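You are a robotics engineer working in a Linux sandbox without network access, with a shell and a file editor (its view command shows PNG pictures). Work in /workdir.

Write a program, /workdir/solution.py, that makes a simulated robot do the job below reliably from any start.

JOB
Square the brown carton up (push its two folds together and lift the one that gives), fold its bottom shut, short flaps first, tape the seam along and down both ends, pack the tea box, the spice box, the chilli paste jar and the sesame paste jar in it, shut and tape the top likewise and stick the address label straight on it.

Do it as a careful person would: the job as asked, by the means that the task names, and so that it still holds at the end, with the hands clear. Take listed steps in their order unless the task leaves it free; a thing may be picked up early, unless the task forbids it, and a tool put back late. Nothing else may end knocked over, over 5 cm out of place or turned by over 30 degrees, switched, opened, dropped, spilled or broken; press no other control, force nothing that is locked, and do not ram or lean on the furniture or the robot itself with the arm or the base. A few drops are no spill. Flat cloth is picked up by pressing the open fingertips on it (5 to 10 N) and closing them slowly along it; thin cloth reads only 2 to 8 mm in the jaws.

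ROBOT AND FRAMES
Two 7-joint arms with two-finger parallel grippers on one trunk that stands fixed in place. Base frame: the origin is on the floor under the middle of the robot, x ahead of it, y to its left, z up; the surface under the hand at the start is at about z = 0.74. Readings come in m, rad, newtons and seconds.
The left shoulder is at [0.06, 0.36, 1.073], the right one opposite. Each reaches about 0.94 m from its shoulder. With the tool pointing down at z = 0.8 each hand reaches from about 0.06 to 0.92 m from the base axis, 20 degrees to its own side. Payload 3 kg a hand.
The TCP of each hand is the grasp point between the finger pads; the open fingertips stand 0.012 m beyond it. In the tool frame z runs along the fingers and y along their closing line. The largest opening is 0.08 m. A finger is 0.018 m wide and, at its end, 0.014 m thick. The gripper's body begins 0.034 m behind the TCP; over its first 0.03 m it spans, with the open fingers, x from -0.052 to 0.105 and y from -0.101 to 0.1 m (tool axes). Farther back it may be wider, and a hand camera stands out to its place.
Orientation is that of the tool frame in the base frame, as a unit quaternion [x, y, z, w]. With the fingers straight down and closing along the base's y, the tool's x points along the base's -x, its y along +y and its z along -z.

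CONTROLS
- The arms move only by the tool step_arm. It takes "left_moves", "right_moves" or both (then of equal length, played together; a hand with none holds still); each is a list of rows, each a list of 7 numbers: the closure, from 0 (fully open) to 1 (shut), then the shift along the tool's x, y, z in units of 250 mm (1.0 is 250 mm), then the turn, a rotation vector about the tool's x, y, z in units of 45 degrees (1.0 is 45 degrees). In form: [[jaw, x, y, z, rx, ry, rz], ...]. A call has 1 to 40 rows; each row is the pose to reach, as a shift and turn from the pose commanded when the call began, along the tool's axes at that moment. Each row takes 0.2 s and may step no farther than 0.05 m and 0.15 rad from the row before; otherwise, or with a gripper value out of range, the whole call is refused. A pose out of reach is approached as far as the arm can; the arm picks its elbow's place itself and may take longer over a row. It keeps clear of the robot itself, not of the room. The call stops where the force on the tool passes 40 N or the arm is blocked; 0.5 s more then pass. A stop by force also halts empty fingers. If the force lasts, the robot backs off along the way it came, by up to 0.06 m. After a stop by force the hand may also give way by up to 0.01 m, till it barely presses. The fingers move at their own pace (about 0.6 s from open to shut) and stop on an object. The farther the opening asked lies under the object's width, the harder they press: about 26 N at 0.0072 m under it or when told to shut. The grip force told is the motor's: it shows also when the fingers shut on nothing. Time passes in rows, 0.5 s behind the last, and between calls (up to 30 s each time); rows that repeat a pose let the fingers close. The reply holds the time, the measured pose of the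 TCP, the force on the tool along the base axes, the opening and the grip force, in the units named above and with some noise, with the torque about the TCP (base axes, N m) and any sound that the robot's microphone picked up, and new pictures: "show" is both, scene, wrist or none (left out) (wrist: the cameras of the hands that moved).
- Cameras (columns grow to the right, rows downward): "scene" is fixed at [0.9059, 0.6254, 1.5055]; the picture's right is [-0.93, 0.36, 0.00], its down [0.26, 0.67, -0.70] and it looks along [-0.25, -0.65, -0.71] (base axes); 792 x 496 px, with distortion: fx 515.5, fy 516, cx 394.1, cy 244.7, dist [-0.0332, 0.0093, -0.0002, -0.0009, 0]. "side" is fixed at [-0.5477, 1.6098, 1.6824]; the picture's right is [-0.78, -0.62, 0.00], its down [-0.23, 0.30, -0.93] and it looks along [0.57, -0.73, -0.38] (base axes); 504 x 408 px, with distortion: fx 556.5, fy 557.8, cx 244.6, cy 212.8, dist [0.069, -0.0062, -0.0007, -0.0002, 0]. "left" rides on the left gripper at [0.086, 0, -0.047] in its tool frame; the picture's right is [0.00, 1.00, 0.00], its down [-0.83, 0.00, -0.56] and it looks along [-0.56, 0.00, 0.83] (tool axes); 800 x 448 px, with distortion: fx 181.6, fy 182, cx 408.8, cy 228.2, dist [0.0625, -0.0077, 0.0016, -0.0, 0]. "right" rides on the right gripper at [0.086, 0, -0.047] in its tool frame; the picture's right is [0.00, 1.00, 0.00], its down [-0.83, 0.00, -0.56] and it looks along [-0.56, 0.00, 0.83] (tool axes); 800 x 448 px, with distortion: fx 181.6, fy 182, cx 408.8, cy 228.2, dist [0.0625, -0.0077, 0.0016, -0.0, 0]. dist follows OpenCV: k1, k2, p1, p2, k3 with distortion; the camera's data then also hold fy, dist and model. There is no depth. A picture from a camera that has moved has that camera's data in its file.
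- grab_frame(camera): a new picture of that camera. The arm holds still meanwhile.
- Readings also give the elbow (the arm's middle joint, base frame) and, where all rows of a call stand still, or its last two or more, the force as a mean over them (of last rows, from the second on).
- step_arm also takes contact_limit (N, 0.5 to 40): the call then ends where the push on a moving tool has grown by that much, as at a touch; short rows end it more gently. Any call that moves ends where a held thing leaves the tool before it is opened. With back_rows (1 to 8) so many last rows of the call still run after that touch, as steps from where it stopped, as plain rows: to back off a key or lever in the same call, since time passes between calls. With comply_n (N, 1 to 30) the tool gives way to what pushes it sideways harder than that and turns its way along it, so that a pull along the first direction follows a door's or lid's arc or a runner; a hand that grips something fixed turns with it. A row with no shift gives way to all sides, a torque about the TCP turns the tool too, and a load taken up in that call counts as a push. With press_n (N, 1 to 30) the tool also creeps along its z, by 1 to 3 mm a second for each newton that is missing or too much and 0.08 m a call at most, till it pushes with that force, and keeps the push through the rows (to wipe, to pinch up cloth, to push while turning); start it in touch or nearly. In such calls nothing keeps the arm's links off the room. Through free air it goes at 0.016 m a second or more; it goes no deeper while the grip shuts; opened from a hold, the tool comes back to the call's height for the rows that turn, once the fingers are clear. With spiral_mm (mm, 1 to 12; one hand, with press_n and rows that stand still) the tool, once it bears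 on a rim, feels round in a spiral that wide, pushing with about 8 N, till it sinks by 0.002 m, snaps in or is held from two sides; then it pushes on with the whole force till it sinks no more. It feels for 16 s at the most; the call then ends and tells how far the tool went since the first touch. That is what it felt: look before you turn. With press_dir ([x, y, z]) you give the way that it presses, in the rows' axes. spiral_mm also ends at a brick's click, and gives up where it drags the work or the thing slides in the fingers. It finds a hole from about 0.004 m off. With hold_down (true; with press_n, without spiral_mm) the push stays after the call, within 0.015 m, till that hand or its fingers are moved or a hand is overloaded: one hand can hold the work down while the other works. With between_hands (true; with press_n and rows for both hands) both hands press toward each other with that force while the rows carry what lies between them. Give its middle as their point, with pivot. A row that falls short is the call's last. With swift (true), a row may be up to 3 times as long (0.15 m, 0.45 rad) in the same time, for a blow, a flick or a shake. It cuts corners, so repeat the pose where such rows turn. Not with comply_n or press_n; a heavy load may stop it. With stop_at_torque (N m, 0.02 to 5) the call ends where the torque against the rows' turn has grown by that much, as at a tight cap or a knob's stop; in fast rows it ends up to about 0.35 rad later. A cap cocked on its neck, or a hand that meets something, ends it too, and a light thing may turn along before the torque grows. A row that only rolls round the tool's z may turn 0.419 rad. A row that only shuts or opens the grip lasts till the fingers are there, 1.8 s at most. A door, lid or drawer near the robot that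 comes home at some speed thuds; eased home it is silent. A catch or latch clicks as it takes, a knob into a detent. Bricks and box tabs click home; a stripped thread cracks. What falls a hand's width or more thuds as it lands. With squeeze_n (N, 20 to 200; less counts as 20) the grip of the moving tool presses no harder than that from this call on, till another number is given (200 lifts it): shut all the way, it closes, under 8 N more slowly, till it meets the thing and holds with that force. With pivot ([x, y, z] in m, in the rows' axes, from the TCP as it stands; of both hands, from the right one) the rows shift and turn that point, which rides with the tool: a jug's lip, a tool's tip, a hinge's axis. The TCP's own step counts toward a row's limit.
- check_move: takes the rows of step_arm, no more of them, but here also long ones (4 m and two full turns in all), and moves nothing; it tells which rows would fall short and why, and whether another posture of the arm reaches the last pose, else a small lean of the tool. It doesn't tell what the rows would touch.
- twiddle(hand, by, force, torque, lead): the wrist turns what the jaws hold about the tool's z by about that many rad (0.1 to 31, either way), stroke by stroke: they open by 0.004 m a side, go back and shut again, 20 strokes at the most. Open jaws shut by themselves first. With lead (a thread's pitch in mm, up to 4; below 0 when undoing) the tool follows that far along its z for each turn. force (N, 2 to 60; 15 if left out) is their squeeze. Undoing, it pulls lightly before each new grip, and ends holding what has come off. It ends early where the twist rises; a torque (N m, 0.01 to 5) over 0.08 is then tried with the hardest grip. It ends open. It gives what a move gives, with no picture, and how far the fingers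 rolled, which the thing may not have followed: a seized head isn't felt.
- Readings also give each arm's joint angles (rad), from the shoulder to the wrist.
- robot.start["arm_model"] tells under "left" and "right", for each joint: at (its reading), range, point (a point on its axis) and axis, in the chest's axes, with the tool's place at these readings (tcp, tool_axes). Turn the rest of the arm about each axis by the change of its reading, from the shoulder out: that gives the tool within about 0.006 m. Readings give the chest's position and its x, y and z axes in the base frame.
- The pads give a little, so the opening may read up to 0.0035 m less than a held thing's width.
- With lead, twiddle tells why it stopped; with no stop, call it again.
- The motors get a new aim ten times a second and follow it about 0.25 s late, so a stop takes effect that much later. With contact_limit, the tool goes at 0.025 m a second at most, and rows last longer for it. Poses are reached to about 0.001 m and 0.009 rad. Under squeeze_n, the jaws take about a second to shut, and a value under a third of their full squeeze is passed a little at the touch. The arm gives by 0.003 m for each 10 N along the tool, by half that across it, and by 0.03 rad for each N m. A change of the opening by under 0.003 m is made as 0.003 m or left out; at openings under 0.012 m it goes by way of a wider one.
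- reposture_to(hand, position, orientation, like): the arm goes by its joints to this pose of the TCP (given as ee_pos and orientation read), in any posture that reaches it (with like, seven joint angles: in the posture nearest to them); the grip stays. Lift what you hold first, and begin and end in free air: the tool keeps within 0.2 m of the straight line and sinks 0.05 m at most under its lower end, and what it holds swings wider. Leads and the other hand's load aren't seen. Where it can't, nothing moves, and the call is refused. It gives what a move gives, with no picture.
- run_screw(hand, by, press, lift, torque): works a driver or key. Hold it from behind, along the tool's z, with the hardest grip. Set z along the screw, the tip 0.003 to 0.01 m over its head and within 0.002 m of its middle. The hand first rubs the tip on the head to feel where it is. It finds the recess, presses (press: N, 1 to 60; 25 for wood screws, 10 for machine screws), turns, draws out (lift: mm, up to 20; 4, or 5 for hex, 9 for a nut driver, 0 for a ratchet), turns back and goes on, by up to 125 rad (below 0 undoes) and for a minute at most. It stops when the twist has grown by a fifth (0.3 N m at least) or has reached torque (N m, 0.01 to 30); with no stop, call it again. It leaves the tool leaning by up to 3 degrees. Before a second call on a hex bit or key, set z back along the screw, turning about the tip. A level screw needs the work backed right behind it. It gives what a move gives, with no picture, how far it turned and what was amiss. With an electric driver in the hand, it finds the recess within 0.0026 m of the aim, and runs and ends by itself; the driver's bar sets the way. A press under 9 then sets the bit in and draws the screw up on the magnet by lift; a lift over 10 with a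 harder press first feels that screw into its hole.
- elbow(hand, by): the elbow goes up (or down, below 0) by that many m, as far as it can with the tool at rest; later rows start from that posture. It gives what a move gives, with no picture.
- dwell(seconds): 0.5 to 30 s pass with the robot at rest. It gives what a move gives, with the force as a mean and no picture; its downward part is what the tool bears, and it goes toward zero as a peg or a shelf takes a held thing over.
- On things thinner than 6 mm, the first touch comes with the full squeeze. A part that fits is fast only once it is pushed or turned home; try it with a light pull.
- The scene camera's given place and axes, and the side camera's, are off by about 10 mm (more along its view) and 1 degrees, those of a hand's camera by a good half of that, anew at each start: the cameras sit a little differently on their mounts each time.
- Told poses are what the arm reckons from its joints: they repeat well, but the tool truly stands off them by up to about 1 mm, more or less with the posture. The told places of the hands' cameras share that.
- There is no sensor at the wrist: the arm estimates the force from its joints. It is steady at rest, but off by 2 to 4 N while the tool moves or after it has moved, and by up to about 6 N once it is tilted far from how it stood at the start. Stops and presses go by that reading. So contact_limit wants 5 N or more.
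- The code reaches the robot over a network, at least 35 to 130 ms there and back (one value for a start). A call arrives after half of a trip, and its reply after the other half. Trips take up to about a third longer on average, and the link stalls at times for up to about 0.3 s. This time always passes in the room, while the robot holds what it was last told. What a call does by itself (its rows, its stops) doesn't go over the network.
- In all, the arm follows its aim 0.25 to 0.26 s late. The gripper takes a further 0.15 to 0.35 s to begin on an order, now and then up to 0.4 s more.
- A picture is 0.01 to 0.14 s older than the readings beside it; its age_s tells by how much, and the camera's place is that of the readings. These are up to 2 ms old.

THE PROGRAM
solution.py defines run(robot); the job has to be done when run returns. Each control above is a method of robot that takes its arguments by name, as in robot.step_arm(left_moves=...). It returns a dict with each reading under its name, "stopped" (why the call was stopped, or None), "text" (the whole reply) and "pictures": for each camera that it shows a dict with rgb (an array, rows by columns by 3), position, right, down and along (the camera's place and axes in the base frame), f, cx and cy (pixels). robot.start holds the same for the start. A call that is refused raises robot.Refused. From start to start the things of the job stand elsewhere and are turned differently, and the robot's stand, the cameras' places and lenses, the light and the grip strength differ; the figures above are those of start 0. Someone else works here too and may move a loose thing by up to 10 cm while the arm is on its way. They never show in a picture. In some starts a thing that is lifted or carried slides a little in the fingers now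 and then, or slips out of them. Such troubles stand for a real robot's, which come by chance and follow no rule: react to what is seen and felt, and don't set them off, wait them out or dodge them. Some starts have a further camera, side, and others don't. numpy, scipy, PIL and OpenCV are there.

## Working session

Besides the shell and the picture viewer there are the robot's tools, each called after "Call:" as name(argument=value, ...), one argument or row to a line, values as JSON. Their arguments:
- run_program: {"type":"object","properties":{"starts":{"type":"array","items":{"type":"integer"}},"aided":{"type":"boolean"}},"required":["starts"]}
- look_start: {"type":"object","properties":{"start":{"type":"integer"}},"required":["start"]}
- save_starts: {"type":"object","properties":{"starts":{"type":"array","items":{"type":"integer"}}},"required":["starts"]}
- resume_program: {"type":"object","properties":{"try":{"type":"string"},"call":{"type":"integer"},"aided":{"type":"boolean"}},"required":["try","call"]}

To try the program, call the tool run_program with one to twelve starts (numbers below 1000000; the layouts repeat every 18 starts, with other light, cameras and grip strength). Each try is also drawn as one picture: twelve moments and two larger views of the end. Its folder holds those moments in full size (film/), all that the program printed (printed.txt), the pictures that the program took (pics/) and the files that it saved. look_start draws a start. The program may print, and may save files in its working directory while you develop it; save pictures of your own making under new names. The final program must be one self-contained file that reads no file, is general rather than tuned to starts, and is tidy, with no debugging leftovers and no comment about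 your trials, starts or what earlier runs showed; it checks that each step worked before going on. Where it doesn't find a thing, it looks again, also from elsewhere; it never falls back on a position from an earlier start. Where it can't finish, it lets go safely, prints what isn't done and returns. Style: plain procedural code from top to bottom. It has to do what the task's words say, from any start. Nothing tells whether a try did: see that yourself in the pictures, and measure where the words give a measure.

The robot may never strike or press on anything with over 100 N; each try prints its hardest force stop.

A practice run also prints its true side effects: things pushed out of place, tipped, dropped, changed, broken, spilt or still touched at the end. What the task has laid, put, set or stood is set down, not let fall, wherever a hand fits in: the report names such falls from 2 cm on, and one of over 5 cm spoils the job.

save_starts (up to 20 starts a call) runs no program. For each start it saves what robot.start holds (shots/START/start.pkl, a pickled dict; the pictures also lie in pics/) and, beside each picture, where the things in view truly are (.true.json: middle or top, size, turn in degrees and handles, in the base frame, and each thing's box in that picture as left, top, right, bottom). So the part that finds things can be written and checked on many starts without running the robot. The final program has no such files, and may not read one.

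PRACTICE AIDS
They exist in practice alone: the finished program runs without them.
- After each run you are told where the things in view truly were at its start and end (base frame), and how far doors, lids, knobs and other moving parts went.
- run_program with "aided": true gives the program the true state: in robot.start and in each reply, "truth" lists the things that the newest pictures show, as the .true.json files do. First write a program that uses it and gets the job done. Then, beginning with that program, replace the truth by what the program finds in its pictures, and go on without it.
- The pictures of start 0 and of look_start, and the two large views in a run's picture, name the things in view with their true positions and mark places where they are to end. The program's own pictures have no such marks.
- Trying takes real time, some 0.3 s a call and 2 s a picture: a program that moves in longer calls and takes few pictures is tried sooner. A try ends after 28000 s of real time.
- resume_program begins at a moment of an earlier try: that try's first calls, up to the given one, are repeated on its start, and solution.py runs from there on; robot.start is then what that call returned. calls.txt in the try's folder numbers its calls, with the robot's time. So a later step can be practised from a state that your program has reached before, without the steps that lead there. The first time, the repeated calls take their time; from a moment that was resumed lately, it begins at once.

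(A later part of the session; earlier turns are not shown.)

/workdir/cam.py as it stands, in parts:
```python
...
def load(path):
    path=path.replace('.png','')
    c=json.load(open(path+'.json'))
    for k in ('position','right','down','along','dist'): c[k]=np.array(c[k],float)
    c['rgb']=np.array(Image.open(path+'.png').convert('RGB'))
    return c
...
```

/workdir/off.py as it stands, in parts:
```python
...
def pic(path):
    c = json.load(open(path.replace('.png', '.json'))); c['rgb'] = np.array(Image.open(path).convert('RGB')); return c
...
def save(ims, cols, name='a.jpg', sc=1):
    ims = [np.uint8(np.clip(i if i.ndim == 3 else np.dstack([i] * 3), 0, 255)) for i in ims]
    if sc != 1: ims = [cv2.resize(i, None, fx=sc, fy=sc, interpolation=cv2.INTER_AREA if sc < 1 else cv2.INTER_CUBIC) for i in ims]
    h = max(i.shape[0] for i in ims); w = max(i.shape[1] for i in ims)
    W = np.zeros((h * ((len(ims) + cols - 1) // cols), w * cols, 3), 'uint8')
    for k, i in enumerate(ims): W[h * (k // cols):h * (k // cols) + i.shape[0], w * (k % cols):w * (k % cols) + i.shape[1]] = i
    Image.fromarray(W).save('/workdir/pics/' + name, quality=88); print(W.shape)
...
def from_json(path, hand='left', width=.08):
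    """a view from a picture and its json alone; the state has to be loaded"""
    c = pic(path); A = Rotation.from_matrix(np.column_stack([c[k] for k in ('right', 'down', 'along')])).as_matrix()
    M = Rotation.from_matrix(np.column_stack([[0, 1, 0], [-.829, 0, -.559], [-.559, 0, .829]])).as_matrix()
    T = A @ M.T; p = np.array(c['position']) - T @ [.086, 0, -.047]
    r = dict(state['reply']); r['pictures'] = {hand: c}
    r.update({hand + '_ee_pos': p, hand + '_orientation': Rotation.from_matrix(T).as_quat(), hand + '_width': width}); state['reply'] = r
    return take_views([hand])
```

```bash
cd /workdir && tail -42 runs/103_start79/calls.txt | tr '\n' ';' | sed 's/ s step_arm//g; s/ s reposture_to/R/g' | cut -c1-900; echo; ls runs/103_start79/pics | grep png | tail -22 | tr '\n' ' '; grep -n "^def lay_label" -A62 src/g_tape.py | cut -d- -f2-
```

```text
318 797.0;319 800.4R;320 802.1;321 805.3;322 808.3;323 811.3;324 814.4;325 818.3;326 821.2;327 824.6;328 826.7;329 828.1;330 832.1;331 833.5R;332 837.2R;333 839.4;334 843.2;335 846.2;336 849.6;337 852.4;338 854.4;339 855.7;340 858.2;341 862.4;342 864.2;343 866.6;344 868.6;345 870.4;346 873.2;347 875.4;348 878.5R;349 879.5;350 888.2;351 896.8;352 898.2;353 899.4;354 902.4;355 904.5;356 906.8;357 908.2;358 910.8R;359 912.0R;

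308_right.png 316_left.png 316_right.png 317_right.png 327_left.png 328_left.png 364_right.png 366_left.png 366_right.png 369_left.png 371_right.png 372_left.png 372_right.png 373_right.png 382_left.png 382_right.png 383_right.png 392_left.png 404_left.png 404_right.png 405_left.png 405_right.png 479:def lay_label():
    """Lays the label's free end on the carton, and lifts and lays it anew till the left camera sees it lie straight."""
    yaw = state['carton']['pose'][2]
    goal, shift = vec(*on_carton(0, LABEL_ASIDE, 0)[:2], yaw), np.zeros(3)

    def hold(chord, rise=0):
        pose, slope = goal + shift, 62 - chord / 4
        length = 0.116 * (1 - np.radians(slope - chord) ** 2 / 4)
        return holding_label(LABEL_GRIP[0], placed((0.057 - length * cos(chord), 0, 0.1054 + rise + length * sin(chord)), pose), pose[2], slope)

    move(left=(on_carton(0.1, 0.2, 0.17), down(yaw - 160), 0), right=hold(55, 0.04))
    for attempt in range(3):
        move(right=[hold(55, 0.012)] + [hold(chord) for chord in range(55, 24, -5)], speed=0.04)
        views = look(left=(on_carton(0.09, LABEL_ASIDE, 0.09), down(yaw - 180) @ rot(Y, -10), 0))
        seen, share = best_of([fit(views, bent_label, 'grey', goal + vec(0, 0.001, 1) * turn, (0.01, 0.01, 10), (12, 8, 4, 3))
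                               for turn in (0, -12, 12)])
        miss = seen - goal
        print('label lies', np.round(miss * [1000, 1000, 1], 1), round(share, 2))
        if share < 0.35:
            raise RuntimeError('the label is not in the fingers')
        if attempt == 2 or abs(miss[1]) < 0.005 and abs(miss[2]) < 2.5:
            return
        move(right=[hold(chord) for chord in range(30, 56, 5)] + [hold(55, 0.02)], speed=0.04)
        shift -= miss * [0, 1, 1]


def on_label(x, y, z, lean=0):
    """The left hand's pose with its fingertips at a point given from the label's middle on the carton."""
    return fingertips_on(on_carton(x, LABEL_ASIDE + y, z), Z, rot(Z, state['carton']['pose'][2]) @ rot(Y, lean) @ down(-180))


def release_label():
    """Holds the label's far end down and lets go of the near end."""
    move(left=[on_label(0.06, 0, 0.07, 20)] * 4 + [on_label(0.038, 0, 0.025, 20)], speed=0.1)
    move(left=on_label(0.038, 0, -0.002, 20), speed=0.03, hold=2)
    start, frame = shifted(aim('right'), 0, 0.85), rot(Z, state['carton']['pose'][2])
    move(right=start, hold=3)
    state['label laid'] = True
    move(right=shifted(start, frame @ vec(-0.04, 0, 0.01)), speed=0.02)
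    move(right=[shifted(start, frame @ vec(-0.07, -0.015, 0.012)), shifted(start, frame @ vec(-0.07, -0.13, 0.03))], speed=0.1)
    reposture('right', (on_carton(-0.05, -0.28, 0.2), leaning('right', 0, 12), 0))


def press_label():
    """Dabs all of the label on, as rubbing would drag the carton."""
    dabs = [(x, y) for x in np.linspace(0.047, -0.047, 6) for y in (-0.022, 0.022)]
    move(left=route('left', on_label(0.038, 0, 0.04, 20)), speed=0.15)
    move(left=[on_label(x, y, z) for x, y in dabs for z in (0.008, 0.002, -0.002, -0.002, 0.008)], speed=0.1)
    lift_hands()


def stick_label():
    if 'label laid' not in state:
        pick_label()
        lay_label()
        release_label()
    press_label()
    yaw = look_at_carton()['pose'][2]
    goal = vec(*on_carton(0, LABEL_ASIDE, 0)[:2], yaw)
    views = look(left=(on_carton(0, 0, 0.1), down(yaw - 90), 0), right=shifted(aim('right'), -Y * 0.1))
    seen, share = fit(views, lambda pose: [placed(LABEL + Z * 0.1054, pose)], 'grey', goal, (0.01, 0.01, 10), (16, 8, 4, 3))
    print('label stuck', np.round((seen - goal) * [1000, 1000, 1], 1), round(share, 2))
    if share < 0.7 or abs(seen[2] - yaw) > 5:
```

```bash
cd /workdir && cat > solution.py <<'EOF'
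def run(robot):
    print('\n'.join(l for l in robot.start['text'].split('\n') if not l.startswith(('left', 'chest'))))
    robot.grab_frame(camera='scene'); robot.grab_frame(camera='right'); robot.grab_frame(camera='left')
EOF
for r in 095_start61 ; do grep -A9 "=== 19" runs/$r/log.txt | sed 's/|C.*//' | cut -c1-140; done
```

```text
=== 19 stick the label on t=768.0
[311]  r:656,-228,911 F1,-1,0 w80   
  * label  713,-241 -10.9 (26 71 88 12 21) true 714,-241,815 y-101 t0 
[312]  r:637,-208,923 F1,-2,-1 w32   
[313]  r:664,-213,821 F-0,-1,0 w32   
[314]  r:666,-214,839 F3,0,3 w0   
[315]  r:672,-214,903 F2,1,-2 w0   
[316]  r:651,-211,1023 F3,1,-4 w0   
[317]  l:679,232,1016 F1,-1,0 w80 r:570,80,980 F3,-1,-1 w0   
[318]  r:539,80,891 F1,0,-1 w0   
```

Call:
resume_program(
  try="103_start79",
  call=328,
)

```text
start 79: the program ran to its end; ended at 827 s after 3 calls; force stops 1, the hardest at 40 N; side effects: order label is still touched; picture: runs/104_start79/film.png
truly, at the start (base frame, m): brown carton middle [0.52, 0.027, 0.742], turned -2.0 degrees; tea box middle [0.438, 0.341, 0.777], turned -123.0 degrees; brown carton inside top [0.518, -0.017, 0.818], turned -2.0 degrees; spice box middle [0.753, 0.223, 0.775], turned -30.0 degrees; chilli paste jar middle [0.63, 0.232, 0.777], turned -170.0 degrees; sesame paste jar middle [0.513, 0.245, 0.773], turned -112.0 degrees; address label middle [0.714, -0.24, 0.815], turned -102.0 degrees; label feeder middle [0.74, -0.245, 0.777], turned -102.0 degrees; brown carton back bottom flap middle [0.666, -0.067, 0.751], turned to 0.0 degrees (shut 90.0, open 0.0); red tape gun middle [0.616, -0.419, 0.769], turned 7.0 degrees; brown carton front bottom flap middle [0.516, -0.061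, 0.742], turned to 0.0 degrees (shut 90.0, open 0.0); brown carton back wall middle [0.67, 0.022, 0.751], turned to 178.0 degrees (shut 90.0, open 0.0); brown carton left bottom flap middle [0.487, -0.056, 0.748], turned to 0.0 degrees (shut 90.0, open 0.0); brown carton right wall middle [0.7, 0.021, 0.744], turned to 2.0 degrees (shut 90.0, open 0.0); brown carton front top flap middle [0.523, 0.116, 0.742], turned to 0.0 degrees (shut 90.0, open 0.0); brown carton left top flap middle [0.493, 0.113, 0.748], turned to 0.0 degrees (shut 90.0, open 0.0)
truly, at the end (base frame, m): brown carton middle [0.584, -0.044, 0.792], turned -180.0 degrees; tea box middle [0.538, 0.064, 0.785], turned -89.0 degrees; brown carton inside top [0.584, 0.032, 0.748], turned -180.0 degrees; spice box middle [0.624, 0.066, 0.782], turned -89.0 degrees; chilli paste jar middle [0.625, -0.006, 0.784], turned -157.0 degrees; sesame paste jar middle [0.54, -0.006, 0.78], turned -103.0 degrees; address label middle [0.72, -0.242, 0.827], turned -101.0 degrees; label feeder middle [0.739, -0.246, 0.777], turned -101.0 degrees; red tape gun middle [0.618, -0.398, 0.769], turned 8.0 degrees; brown carton front top flap middle [0.584, -0.006, 0.843], turned to 90.3 degrees (shut 90.0, open 0.0); brown carton back top flap middle [0.577, 0.071, 0.843], turned to 90.3 degrees (shut 90.0, open 0.0); brown carton front bottom flap middle [0.584, -0.006, 0.742], turned to 90.0 degrees (shut 90.0, open 0.0); brown carton left top flap middle [0.649, 0.031, 0.839], turned to 90.0 degrees (shut 90.0, open 0.0); brown carton left wall middle [0.688, 0.033, 0.792], turned to 87.4 degrees (shut 90.0, open 0.0); brown carton right top flap middle [0.512, 0.033, 0.839], turned to 90.0 degrees (shut 90.0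, open 0.0); brown carton back wall middle [0.577, 0.109, 0.792], turned to 92.6 degrees (shut 90.0, open 0.0)
truly, parts that move: brown carton back bottom flap turns from 90 (shut) to 0 (open) degrees: 0 at the start, 0 to 90.3 on the way, 90 at the end; brown carton front bottom flap turns from 90 (shut) to 0 (open) degrees: 0 at the start, 0 to 90.4 on the way, 90 at the end; brown carton back wall turns from 90 (shut) to 0 (open) degrees: 178 at the start, 45 to 178 on the way, 92.6 at the end; brown carton left bottom flap turns from 90 (shut) to 0 (open) degrees: 0 at the start, 0 to 111.5 on the way, 89.7 at the end; brown carton right wall turns from 90 (shut) to 0 (open) degrees: 2 at the start, 2 to 135 on the way, 87.4 at the end; brown carton front top flap turns from 90 (shut) to 0 (open) degrees: 0 at the start, -101.3 to 90.3 on the way, 90.3 at the end; brown carton left top flap turns from 90 (shut) to 0 (open) degrees: 0 at the start, -101.1 to 102.4 on the way, 90 at the end; brown carton back top flap turns from 90 (shut) to 0 (open) degrees: 0 at the start, -100.4 to 90.3 on the way, 90.3 at the end
t: 826.7
right_ee_pos: [0.6693, -0.2143, 0.8401]
right_orientation: [-0.49, 0.739, -0.446, 0.116]
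right_wrist_force: [5.5, 1.0, 5.3]
right_mean force: [9.58, 0.62, 6.79]
right_torque: [-0.36, -0.21, -0.37]
right_width: 0.0004
right_finger_force: 35.7
right_joint angles: [1.412, 1.075, -1.094, 2.145, -0.339, 0.161, -0.105]
right_elbow: [0.1792, -0.0792, 1.1901]
right joints allow a turn about the tool's z of: [3.142, -4.014]
stops so far: 1, the hardest at 40 N
stopped in row 8 (right hand): the force on the tool passed its limit at 40 N (the readings are from after the stop); the commanded pose is now the measured one
```

```bash
cd /workdir && cp keep/final_103.py solution.py; ls runs/104_start79/pics | grep png | tr '\n' ' '; cat > t1.py <<'EOF'
exec(open('off.py').read())
fs=[sorted(glob.glob(f'runs/104_start79/pics/*_{c}.png'))[-1] for c in ('scene','right','left')]+['runs/103_start79/pics/373_right.png']
save([pic(f)['rgb'] for f in fs],2,sc=.8)
EOF
python3 t1.py
```

```text
379_scene.png 380_right.png 381_left.png (794, 1280, 3)
```

View /workdir/pics/a.jpg

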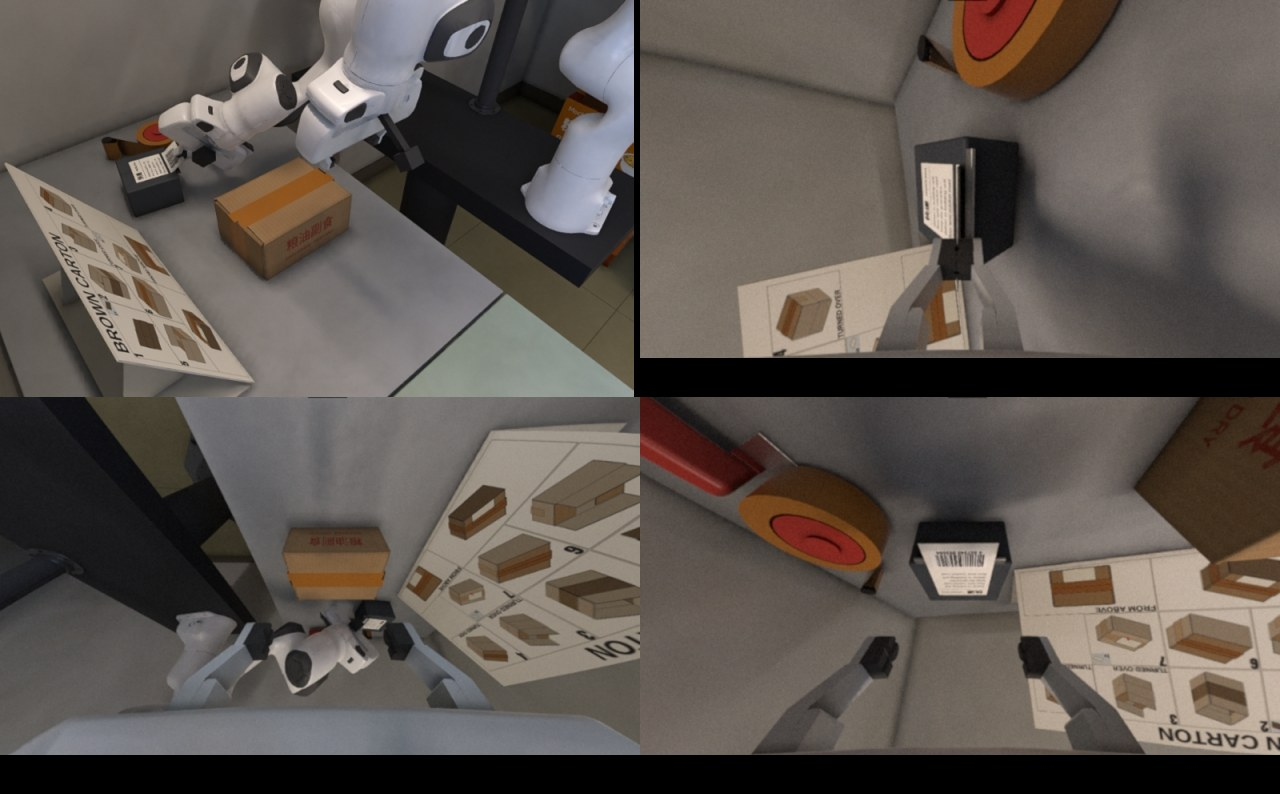

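```bash
cd /workdir && cat > chk.py <<'EOF'
exec(open('off.py').read())
run=sys.argv[1]; ims=[]
for s in sys.argv[2:]:
    d=f'runs/{run}_start{s}'; row={}
    fs=sorted(glob.glob(d+'/pics/*_left.json')+glob.glob(d+'/pics/*_right.json'))
    for f in fs:
        c=json.load(open(f)); x,y,z=c['position']; n=int(os.path.basename(f)[:3])
        if n>120 and abs(y-.03)<.035 and abs(c['right'][1])>.98 and ((x>.795 and 'left' in f and c['along'][0]<0) or (x<.44 and 'right' in f and c['along'][0]>0)):
            row[(z<1.02,'right' in f)]=f
    last=[f for f in fs if 'left' in f][-1]
    for k in [(0,0),(0,1),(1,0),(1,1),'l']:
        f=last if k=='l' else row.get(k)
        im=pic(f.replace('json','png'))['rgb'] if f else np.zeros((448,800,3),'uint8')
        im=im[20:330,190:630] if k=='l' else im[110:400,230:590] if k[1]==0 else im[70:360,230:590]
        im=cv2.resize(np.uint8(255*(im/255)**.75),(200,150),interpolation=cv2.INTER_AREA)
        if k==(0,0): cv2.putText(im,s,(2,16),0,.6,(255,255,0),2)
        ims.append(im)
save(ims,10)
EOF
python3 chk.py 103 74 75 76 77 78 79 80 81 82 83 84 85
```

```text
(900, 2000, 3)
```

View /workdir/pics/a.jpg

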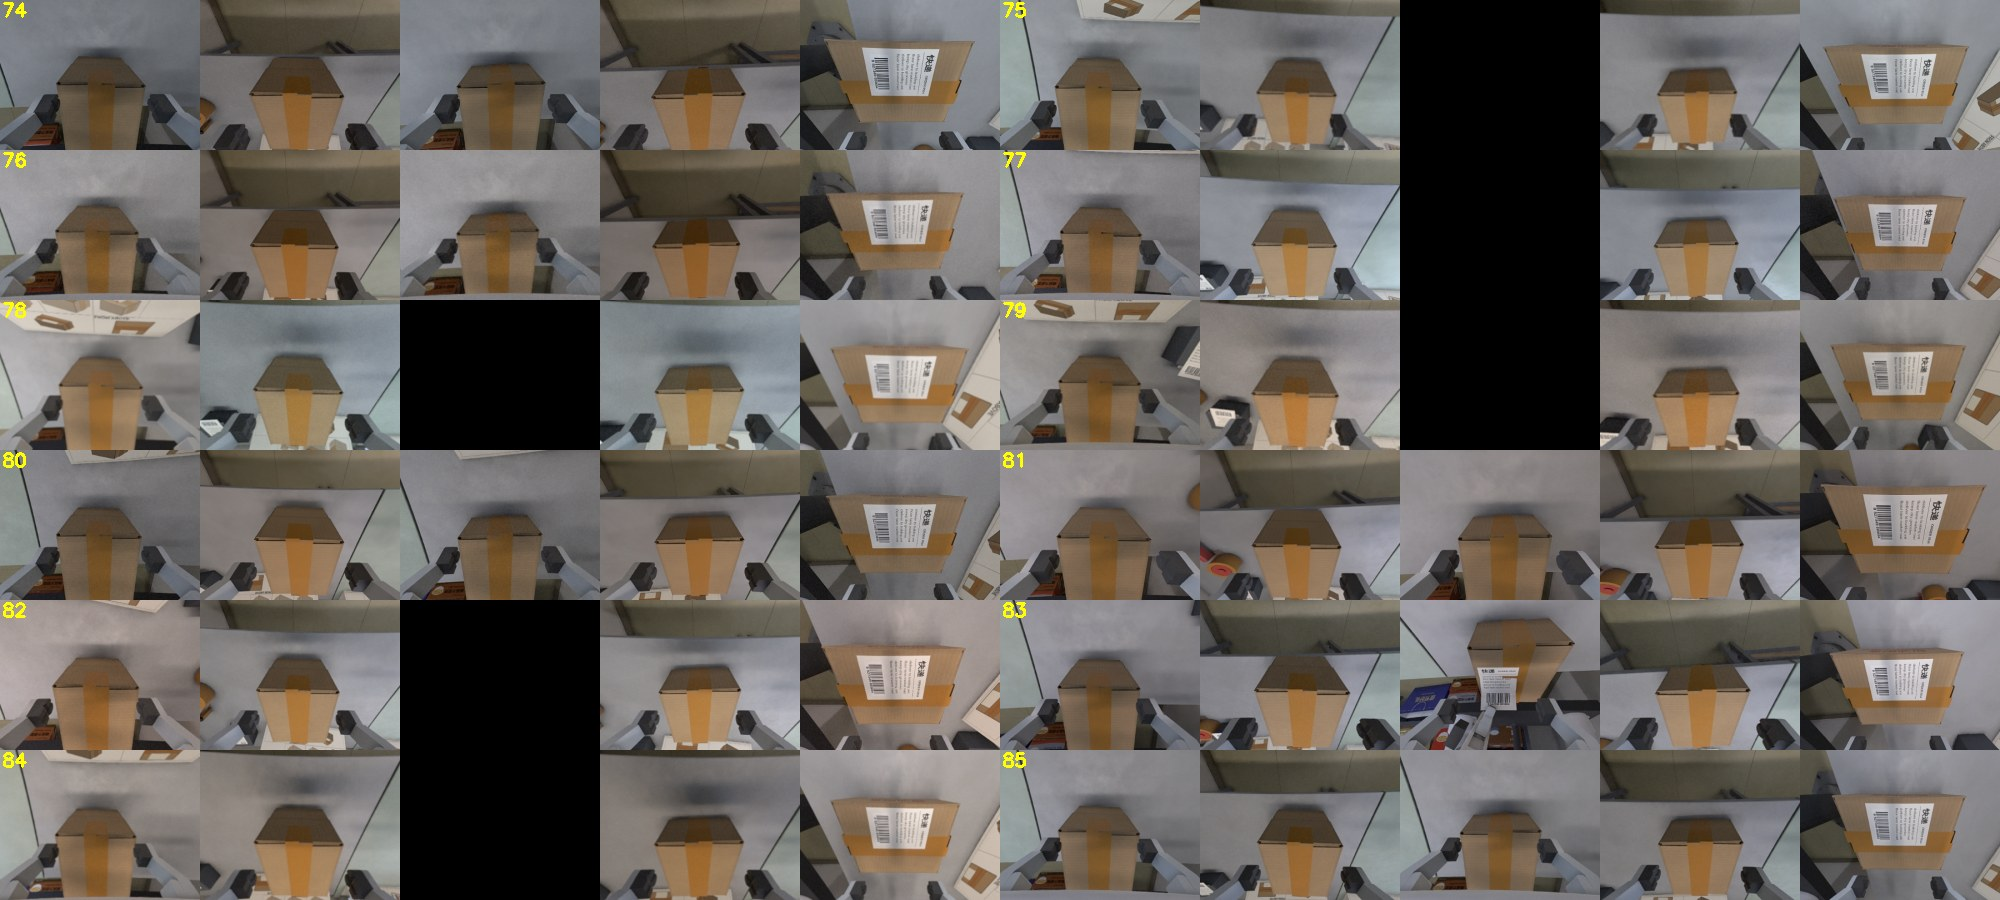

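```bash
cd /workdir && cmp solution.py keep/final_103.py && echo same && wc -l solution.py && cat chk.py && ls
```

```text
same
2034 solution.py
exec(open('off.py').read())
run=sys.argv[1]; ims=[]
for s in sys.argv[2:]:
    d=f'runs/{run}_start{s}'; row={}
    fs=sorted(glob.glob(d+'/pics/*_left.json')+glob.glob(d+'/pics/*_right.json'))
    for f in fs:
        c=json.load(open(f)); x,y,z=c['position']; n=int(os.path.basename(f)[:3])
        if n>120 and abs(y-.03)<.035 and abs(c['right'][1])>.98 and ((x>.795 and 'left' in f and c['along'][0]<0) or (x<.44 and 'right' in f and c['along'][0]>0)):
            row[(z<1.02,'right' in f)]=f
    last=[f for f in fs if 'left' in f][-1]
    for k in [(0,0),(0,1),(1,0),(1,1),'l']:
        f=last if k=='l' else row.get(k)
        im=pic(f.replace('json','png'))['rgb'] if f else np.zeros((448,800,3),'uint8')
        im=im[20:330,190:630] if k=='l' else im[110:400,230:590] if k[1]==0 else im[70:360,230:590]
        im=cv2.resize(np.uint8(255*(im/255)**.75),(200,150),interpolation=cv2.INTER_AREA)
        if k==(0,0): cv2.putText(im,s,(2,16),0,.6,(255,255,0),2)
        ims.append(im)
save(ims,10)
__pycache__
b.py
cam.py
cart.py
cartons.py
chk.py
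dev
dl.sh
e_tmp.py
ed.py
ends.py
fall.py
fin.py
goods.py
gp.py
gunr.py
keep
kin.py
layouts.pkl
lg.sh
mk.py
mk.sh
mont.py
mounts.pkl
o1.txt
o2.txt
off.py
out.sh
pics
rl.sh
runs
shots
sm.sh
snd.sh
solution.py
src
start0
t1.py
t2.py
t3.py
t4.py
t5.py
t6.py
tipv.py
tl.sh
truth.py
x1.py
x10.py
x2.py
x3.py
x4.py
x5.py
x6.py
x7.py
x8.py
x9.py
```

```bash
cd /workdir && grep -n -E "open\(|np\.load|pickle|imwrite|\.save\(|truth|aided|import " solution.py | head -40; grep -n -i -E "#.*(start [0-9]|trial|earlier run|debug|todo)" solution.py | head; grep -n "print(" solution.py
```

```text
5:import cv2
6:import numpy as np
7:from scipy.optimize import least_squares
8:from scipy.spatial.transform import Rotation
2027:                print(f'Trying again to {name}: {trouble}.')
2030:            print(f'Could not {name}: {trouble}. Not done:', '; '.join(name for name, _ in STEPS[index:]) + '.')
2033:        print('The carton is packed, taped and labelled.')
```

```bash
cd /workdir && sed -i 's/x>.795/x>.775/' chk.py && python3 chk.py 103 75 77 78 79 82 84; grep -n "def save" -A8 off.py; ls -t dev pics 2>/dev/null | head
```

```text
(450, 2000, 3)
19:def save(ims, cols, name='a.jpg', sc=1):
20-    ims = [np.uint8(np.clip(i if i.ndim == 3 else np.dstack([i] * 3), 0, 255)) for i in ims]
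21-    if sc != 1: ims = [cv2.resize(i, None, fx=sc, fy=sc, interpolation=cv2.INTER_AREA if sc < 1 else cv2.INTER_CUBIC) for i in ims]
22-    h = max(i.shape[0] for i in ims); w = max(i.shape[1] for i in ims)
23-    W = np.zeros((h * ((len(ims) + cols - 1) // cols), w * cols, 3), 'uint8')
24-    for k, i in enumerate(ims): W[h * (k // cols):h * (k // cols) + i.shape[0], w * (k % cols):w * (k % cols) + i.shape[1]] = i
25-    Image.fromarray(W).save('/workdir/pics/' + name, quality=88); print(W.shape)
26-def overlay(view, solids, colours, span=4, pad=25, size=400):
27-    e, n = find_outline(view, solids, colours, span)
dev:
devtail.py
x3.py
x2.py
x1.py
e5.py
survey.py
e4.py
lib0.py
tp.py
```

View /workdir/pics/a.jpg

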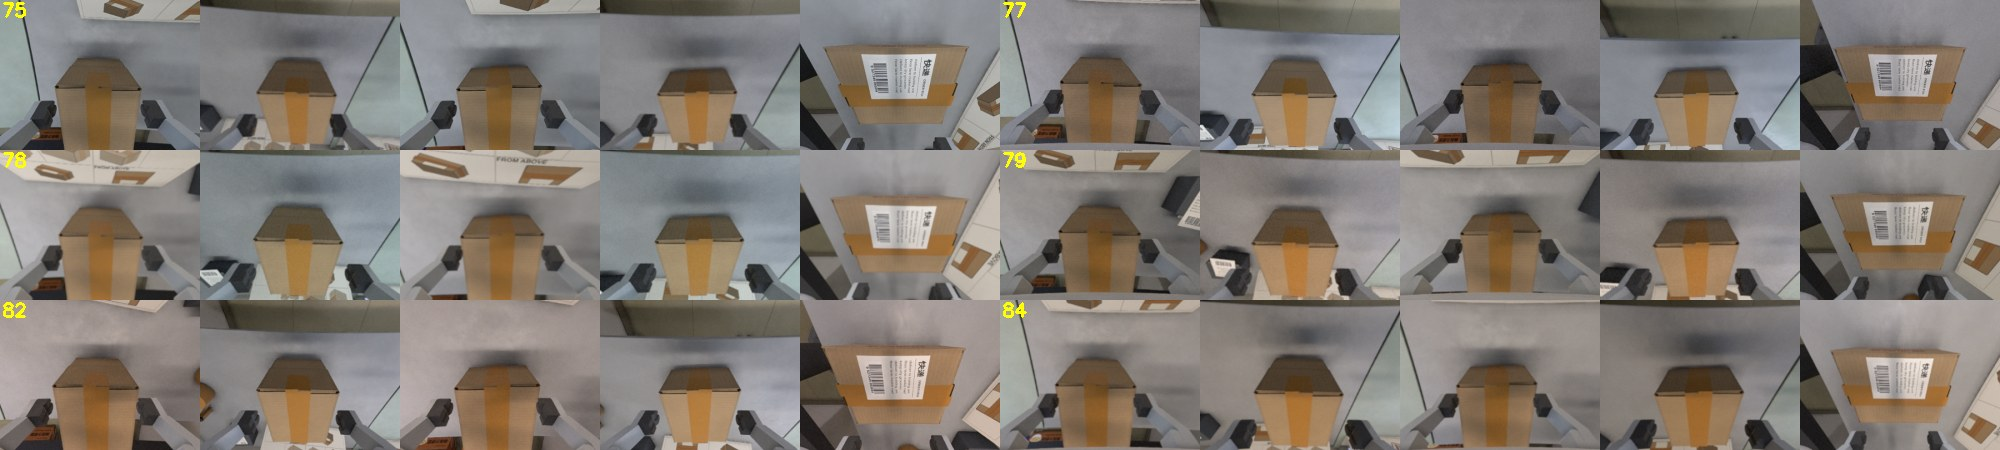

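```bash
cd /workdir && ls runs/103_start74; head -5 runs/103_start74/calls.txt | cut -c1-250; for s in 74 75 76 77 78 79 80 81 82 83 84 85; do d=runs/103_start$s; echo "== $s calls $(wc -l < $d/calls.txt) | $(tr '\n' ' ' < $d/printed.txt | cut -c1-250)"; grep -i -E "slip|left the|leaves|thud|drop|lost|fell" $d/calls.txt | cut -c1-220 | head -5; done; cat snd.sh
```

```text
calls.txt
film
film.png
pics
printed.txt
solution.py
1 1.3 s step_arm
2 2.7 s step_arm
3 5.7 s step_arm
4 8.8 s step_arm
5 11.7 s step_arm
== 74 calls 339 | The carton is packed, taped and labelled. 
== 75 calls 341 | The carton is packed, taped and labelled. 
== 76 calls 351 | The carton is packed, taped and labelled. 
== 77 calls 357 | The carton is packed, taped and labelled. 
== 78 calls 339 | The carton is packed, taped and labelled. 
== 79 calls 359 | Trying again to stick the label on: stopped in row 8 (right hand): the force on the tool passed its limit at 40 N (the readings are from after the stop); the commanded pose is now the measured one. The carton is packed, taped and labelled. 
== 80 calls 352 | Trying again to fold the top's short flaps: the far flap stands at 24 degrees. The carton is packed, taped and labelled. 
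== 81 calls 337 | The carton is packed, taped and labelled. 
== 82 calls 351 | The carton is packed, taped and labelled. 
== 83 calls 336 | The carton is packed, taped and labelled. 
== 84 calls 334 | The carton is packed, taped and labelled. 
== 85 calls 360 | The carton is packed, taped and labelled. 
#!/bin/bash
# snd.sh RUN : sounds of each taping, by roller place
for d in $(ls -d /workdir/runs/$1* | sort -V); do awk -v d=$(basename $d) '/^=== /{s=$2} /^gun in hand/{printf "\n%s %s:", d, s} /heard: .*rol-?[0-9]/{match($0,/heard: [a-z, ]*/); h=substr($0,RSTART+7,RLENGTH-7); gsub(/rip/,"r",h); gsub(/snap/,"S",h); gsub(/[, ]/,"",h); match($0,/rol-?[0-9]+,-?[0-9]+,-?[0-9]+/); split(substr($0,RSTART+3,RLENGTH-3),p,","); n=split($0,a," w"); printf " %s@%s,%s/%d", h, p[1], p[3], a[n]+0}' $d/log.txt; done; echo
```

```bash
cd /workdir && sed -n 1995,2034p solution.py; grep -n "^def " solution.py | grep -i -E "pack|good|gun"
```

```text
    ('turn the carton lengthwise', lambda: turn_carton('taping')),
    ("fold the bottom's long flaps", fold_long_flaps),
    ('tape the bottom', tape_seam),
    ('turn the carton over', turn_over),
    ('turn the carton crosswise', lambda: turn_carton('crosswise')),
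    ("spread the top's short flaps", spread_flaps),
    ('turn the carton lengthwise', lambda: turn_carton('taping')),
    ("spread the top's long flaps", spread_flaps),
    ('pack the goods', pack_goods),
    ("fold the top's short flaps", lambda: gather_flaps(('far', 'near'), 106)),
    ("raise the top's long flaps", lambda: gather_flaps(HANDS, 2)),
    ("fold the top's long flaps", fold_long_flaps),
    ('tape the top', tape_seam),
    ('stick the label on', stick_label),
]


def attempt(step, robot):
    """Runs a step and returns what went wrong, or None."""
    try:
        step()
    except (RuntimeError, robot.Refused) as trouble:
        return str(trouble) or 'a move was refused'
    return None


def run(robot):
    begin(robot)
    for index, (name, step) in enumerate(STEPS):
        trouble = attempt(step, robot)
        for _ in range(5):
            if trouble:
                print(f'Trying again to {name}: {trouble}.')
                trouble = attempt(recover, robot) or attempt(step, robot)
        if trouble:
            print(f'Could not {name}: {trouble}. Not done:', '; '.join(name for name, _ in STEPS[index:]) + '.')
            break
    else:
        print('The carton is packed, taped and labelled.')
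    attempt(clear_hands, robot)
519:def good_solid(name):
526:def good_size(name, pose):
530:def on_good(name, points, pose):
535:def fit_good(views, name, place, rest):
546:def find_good(views, name, around, reach):
591:def find_packed(views, name, around, reach):
623:def on_gun(points, pose):
629:def find_gun(views, around, reach):
952:def lift_good(hand, name, grasp, span):
997:def pick_good(name, *way):
1027:def clear_goods():
1384:def pack_good(name):
1418:def pack_goods():
1451:def gun_grasp(pose):
1461:def holds_gun():
1482:def look_at_gun():
1520:def drag_gun(pose):
1542:def tip_gun(pose):
1588:def lay_gun_right(pose):
1607:def carry_gun(path, **options):
1617:def gun_over(pose, height, nod=0):
1639:def pick_gun():
1663:def return_gun():
1712:def inspect_gun():
1822:def retrieve_gun():
```

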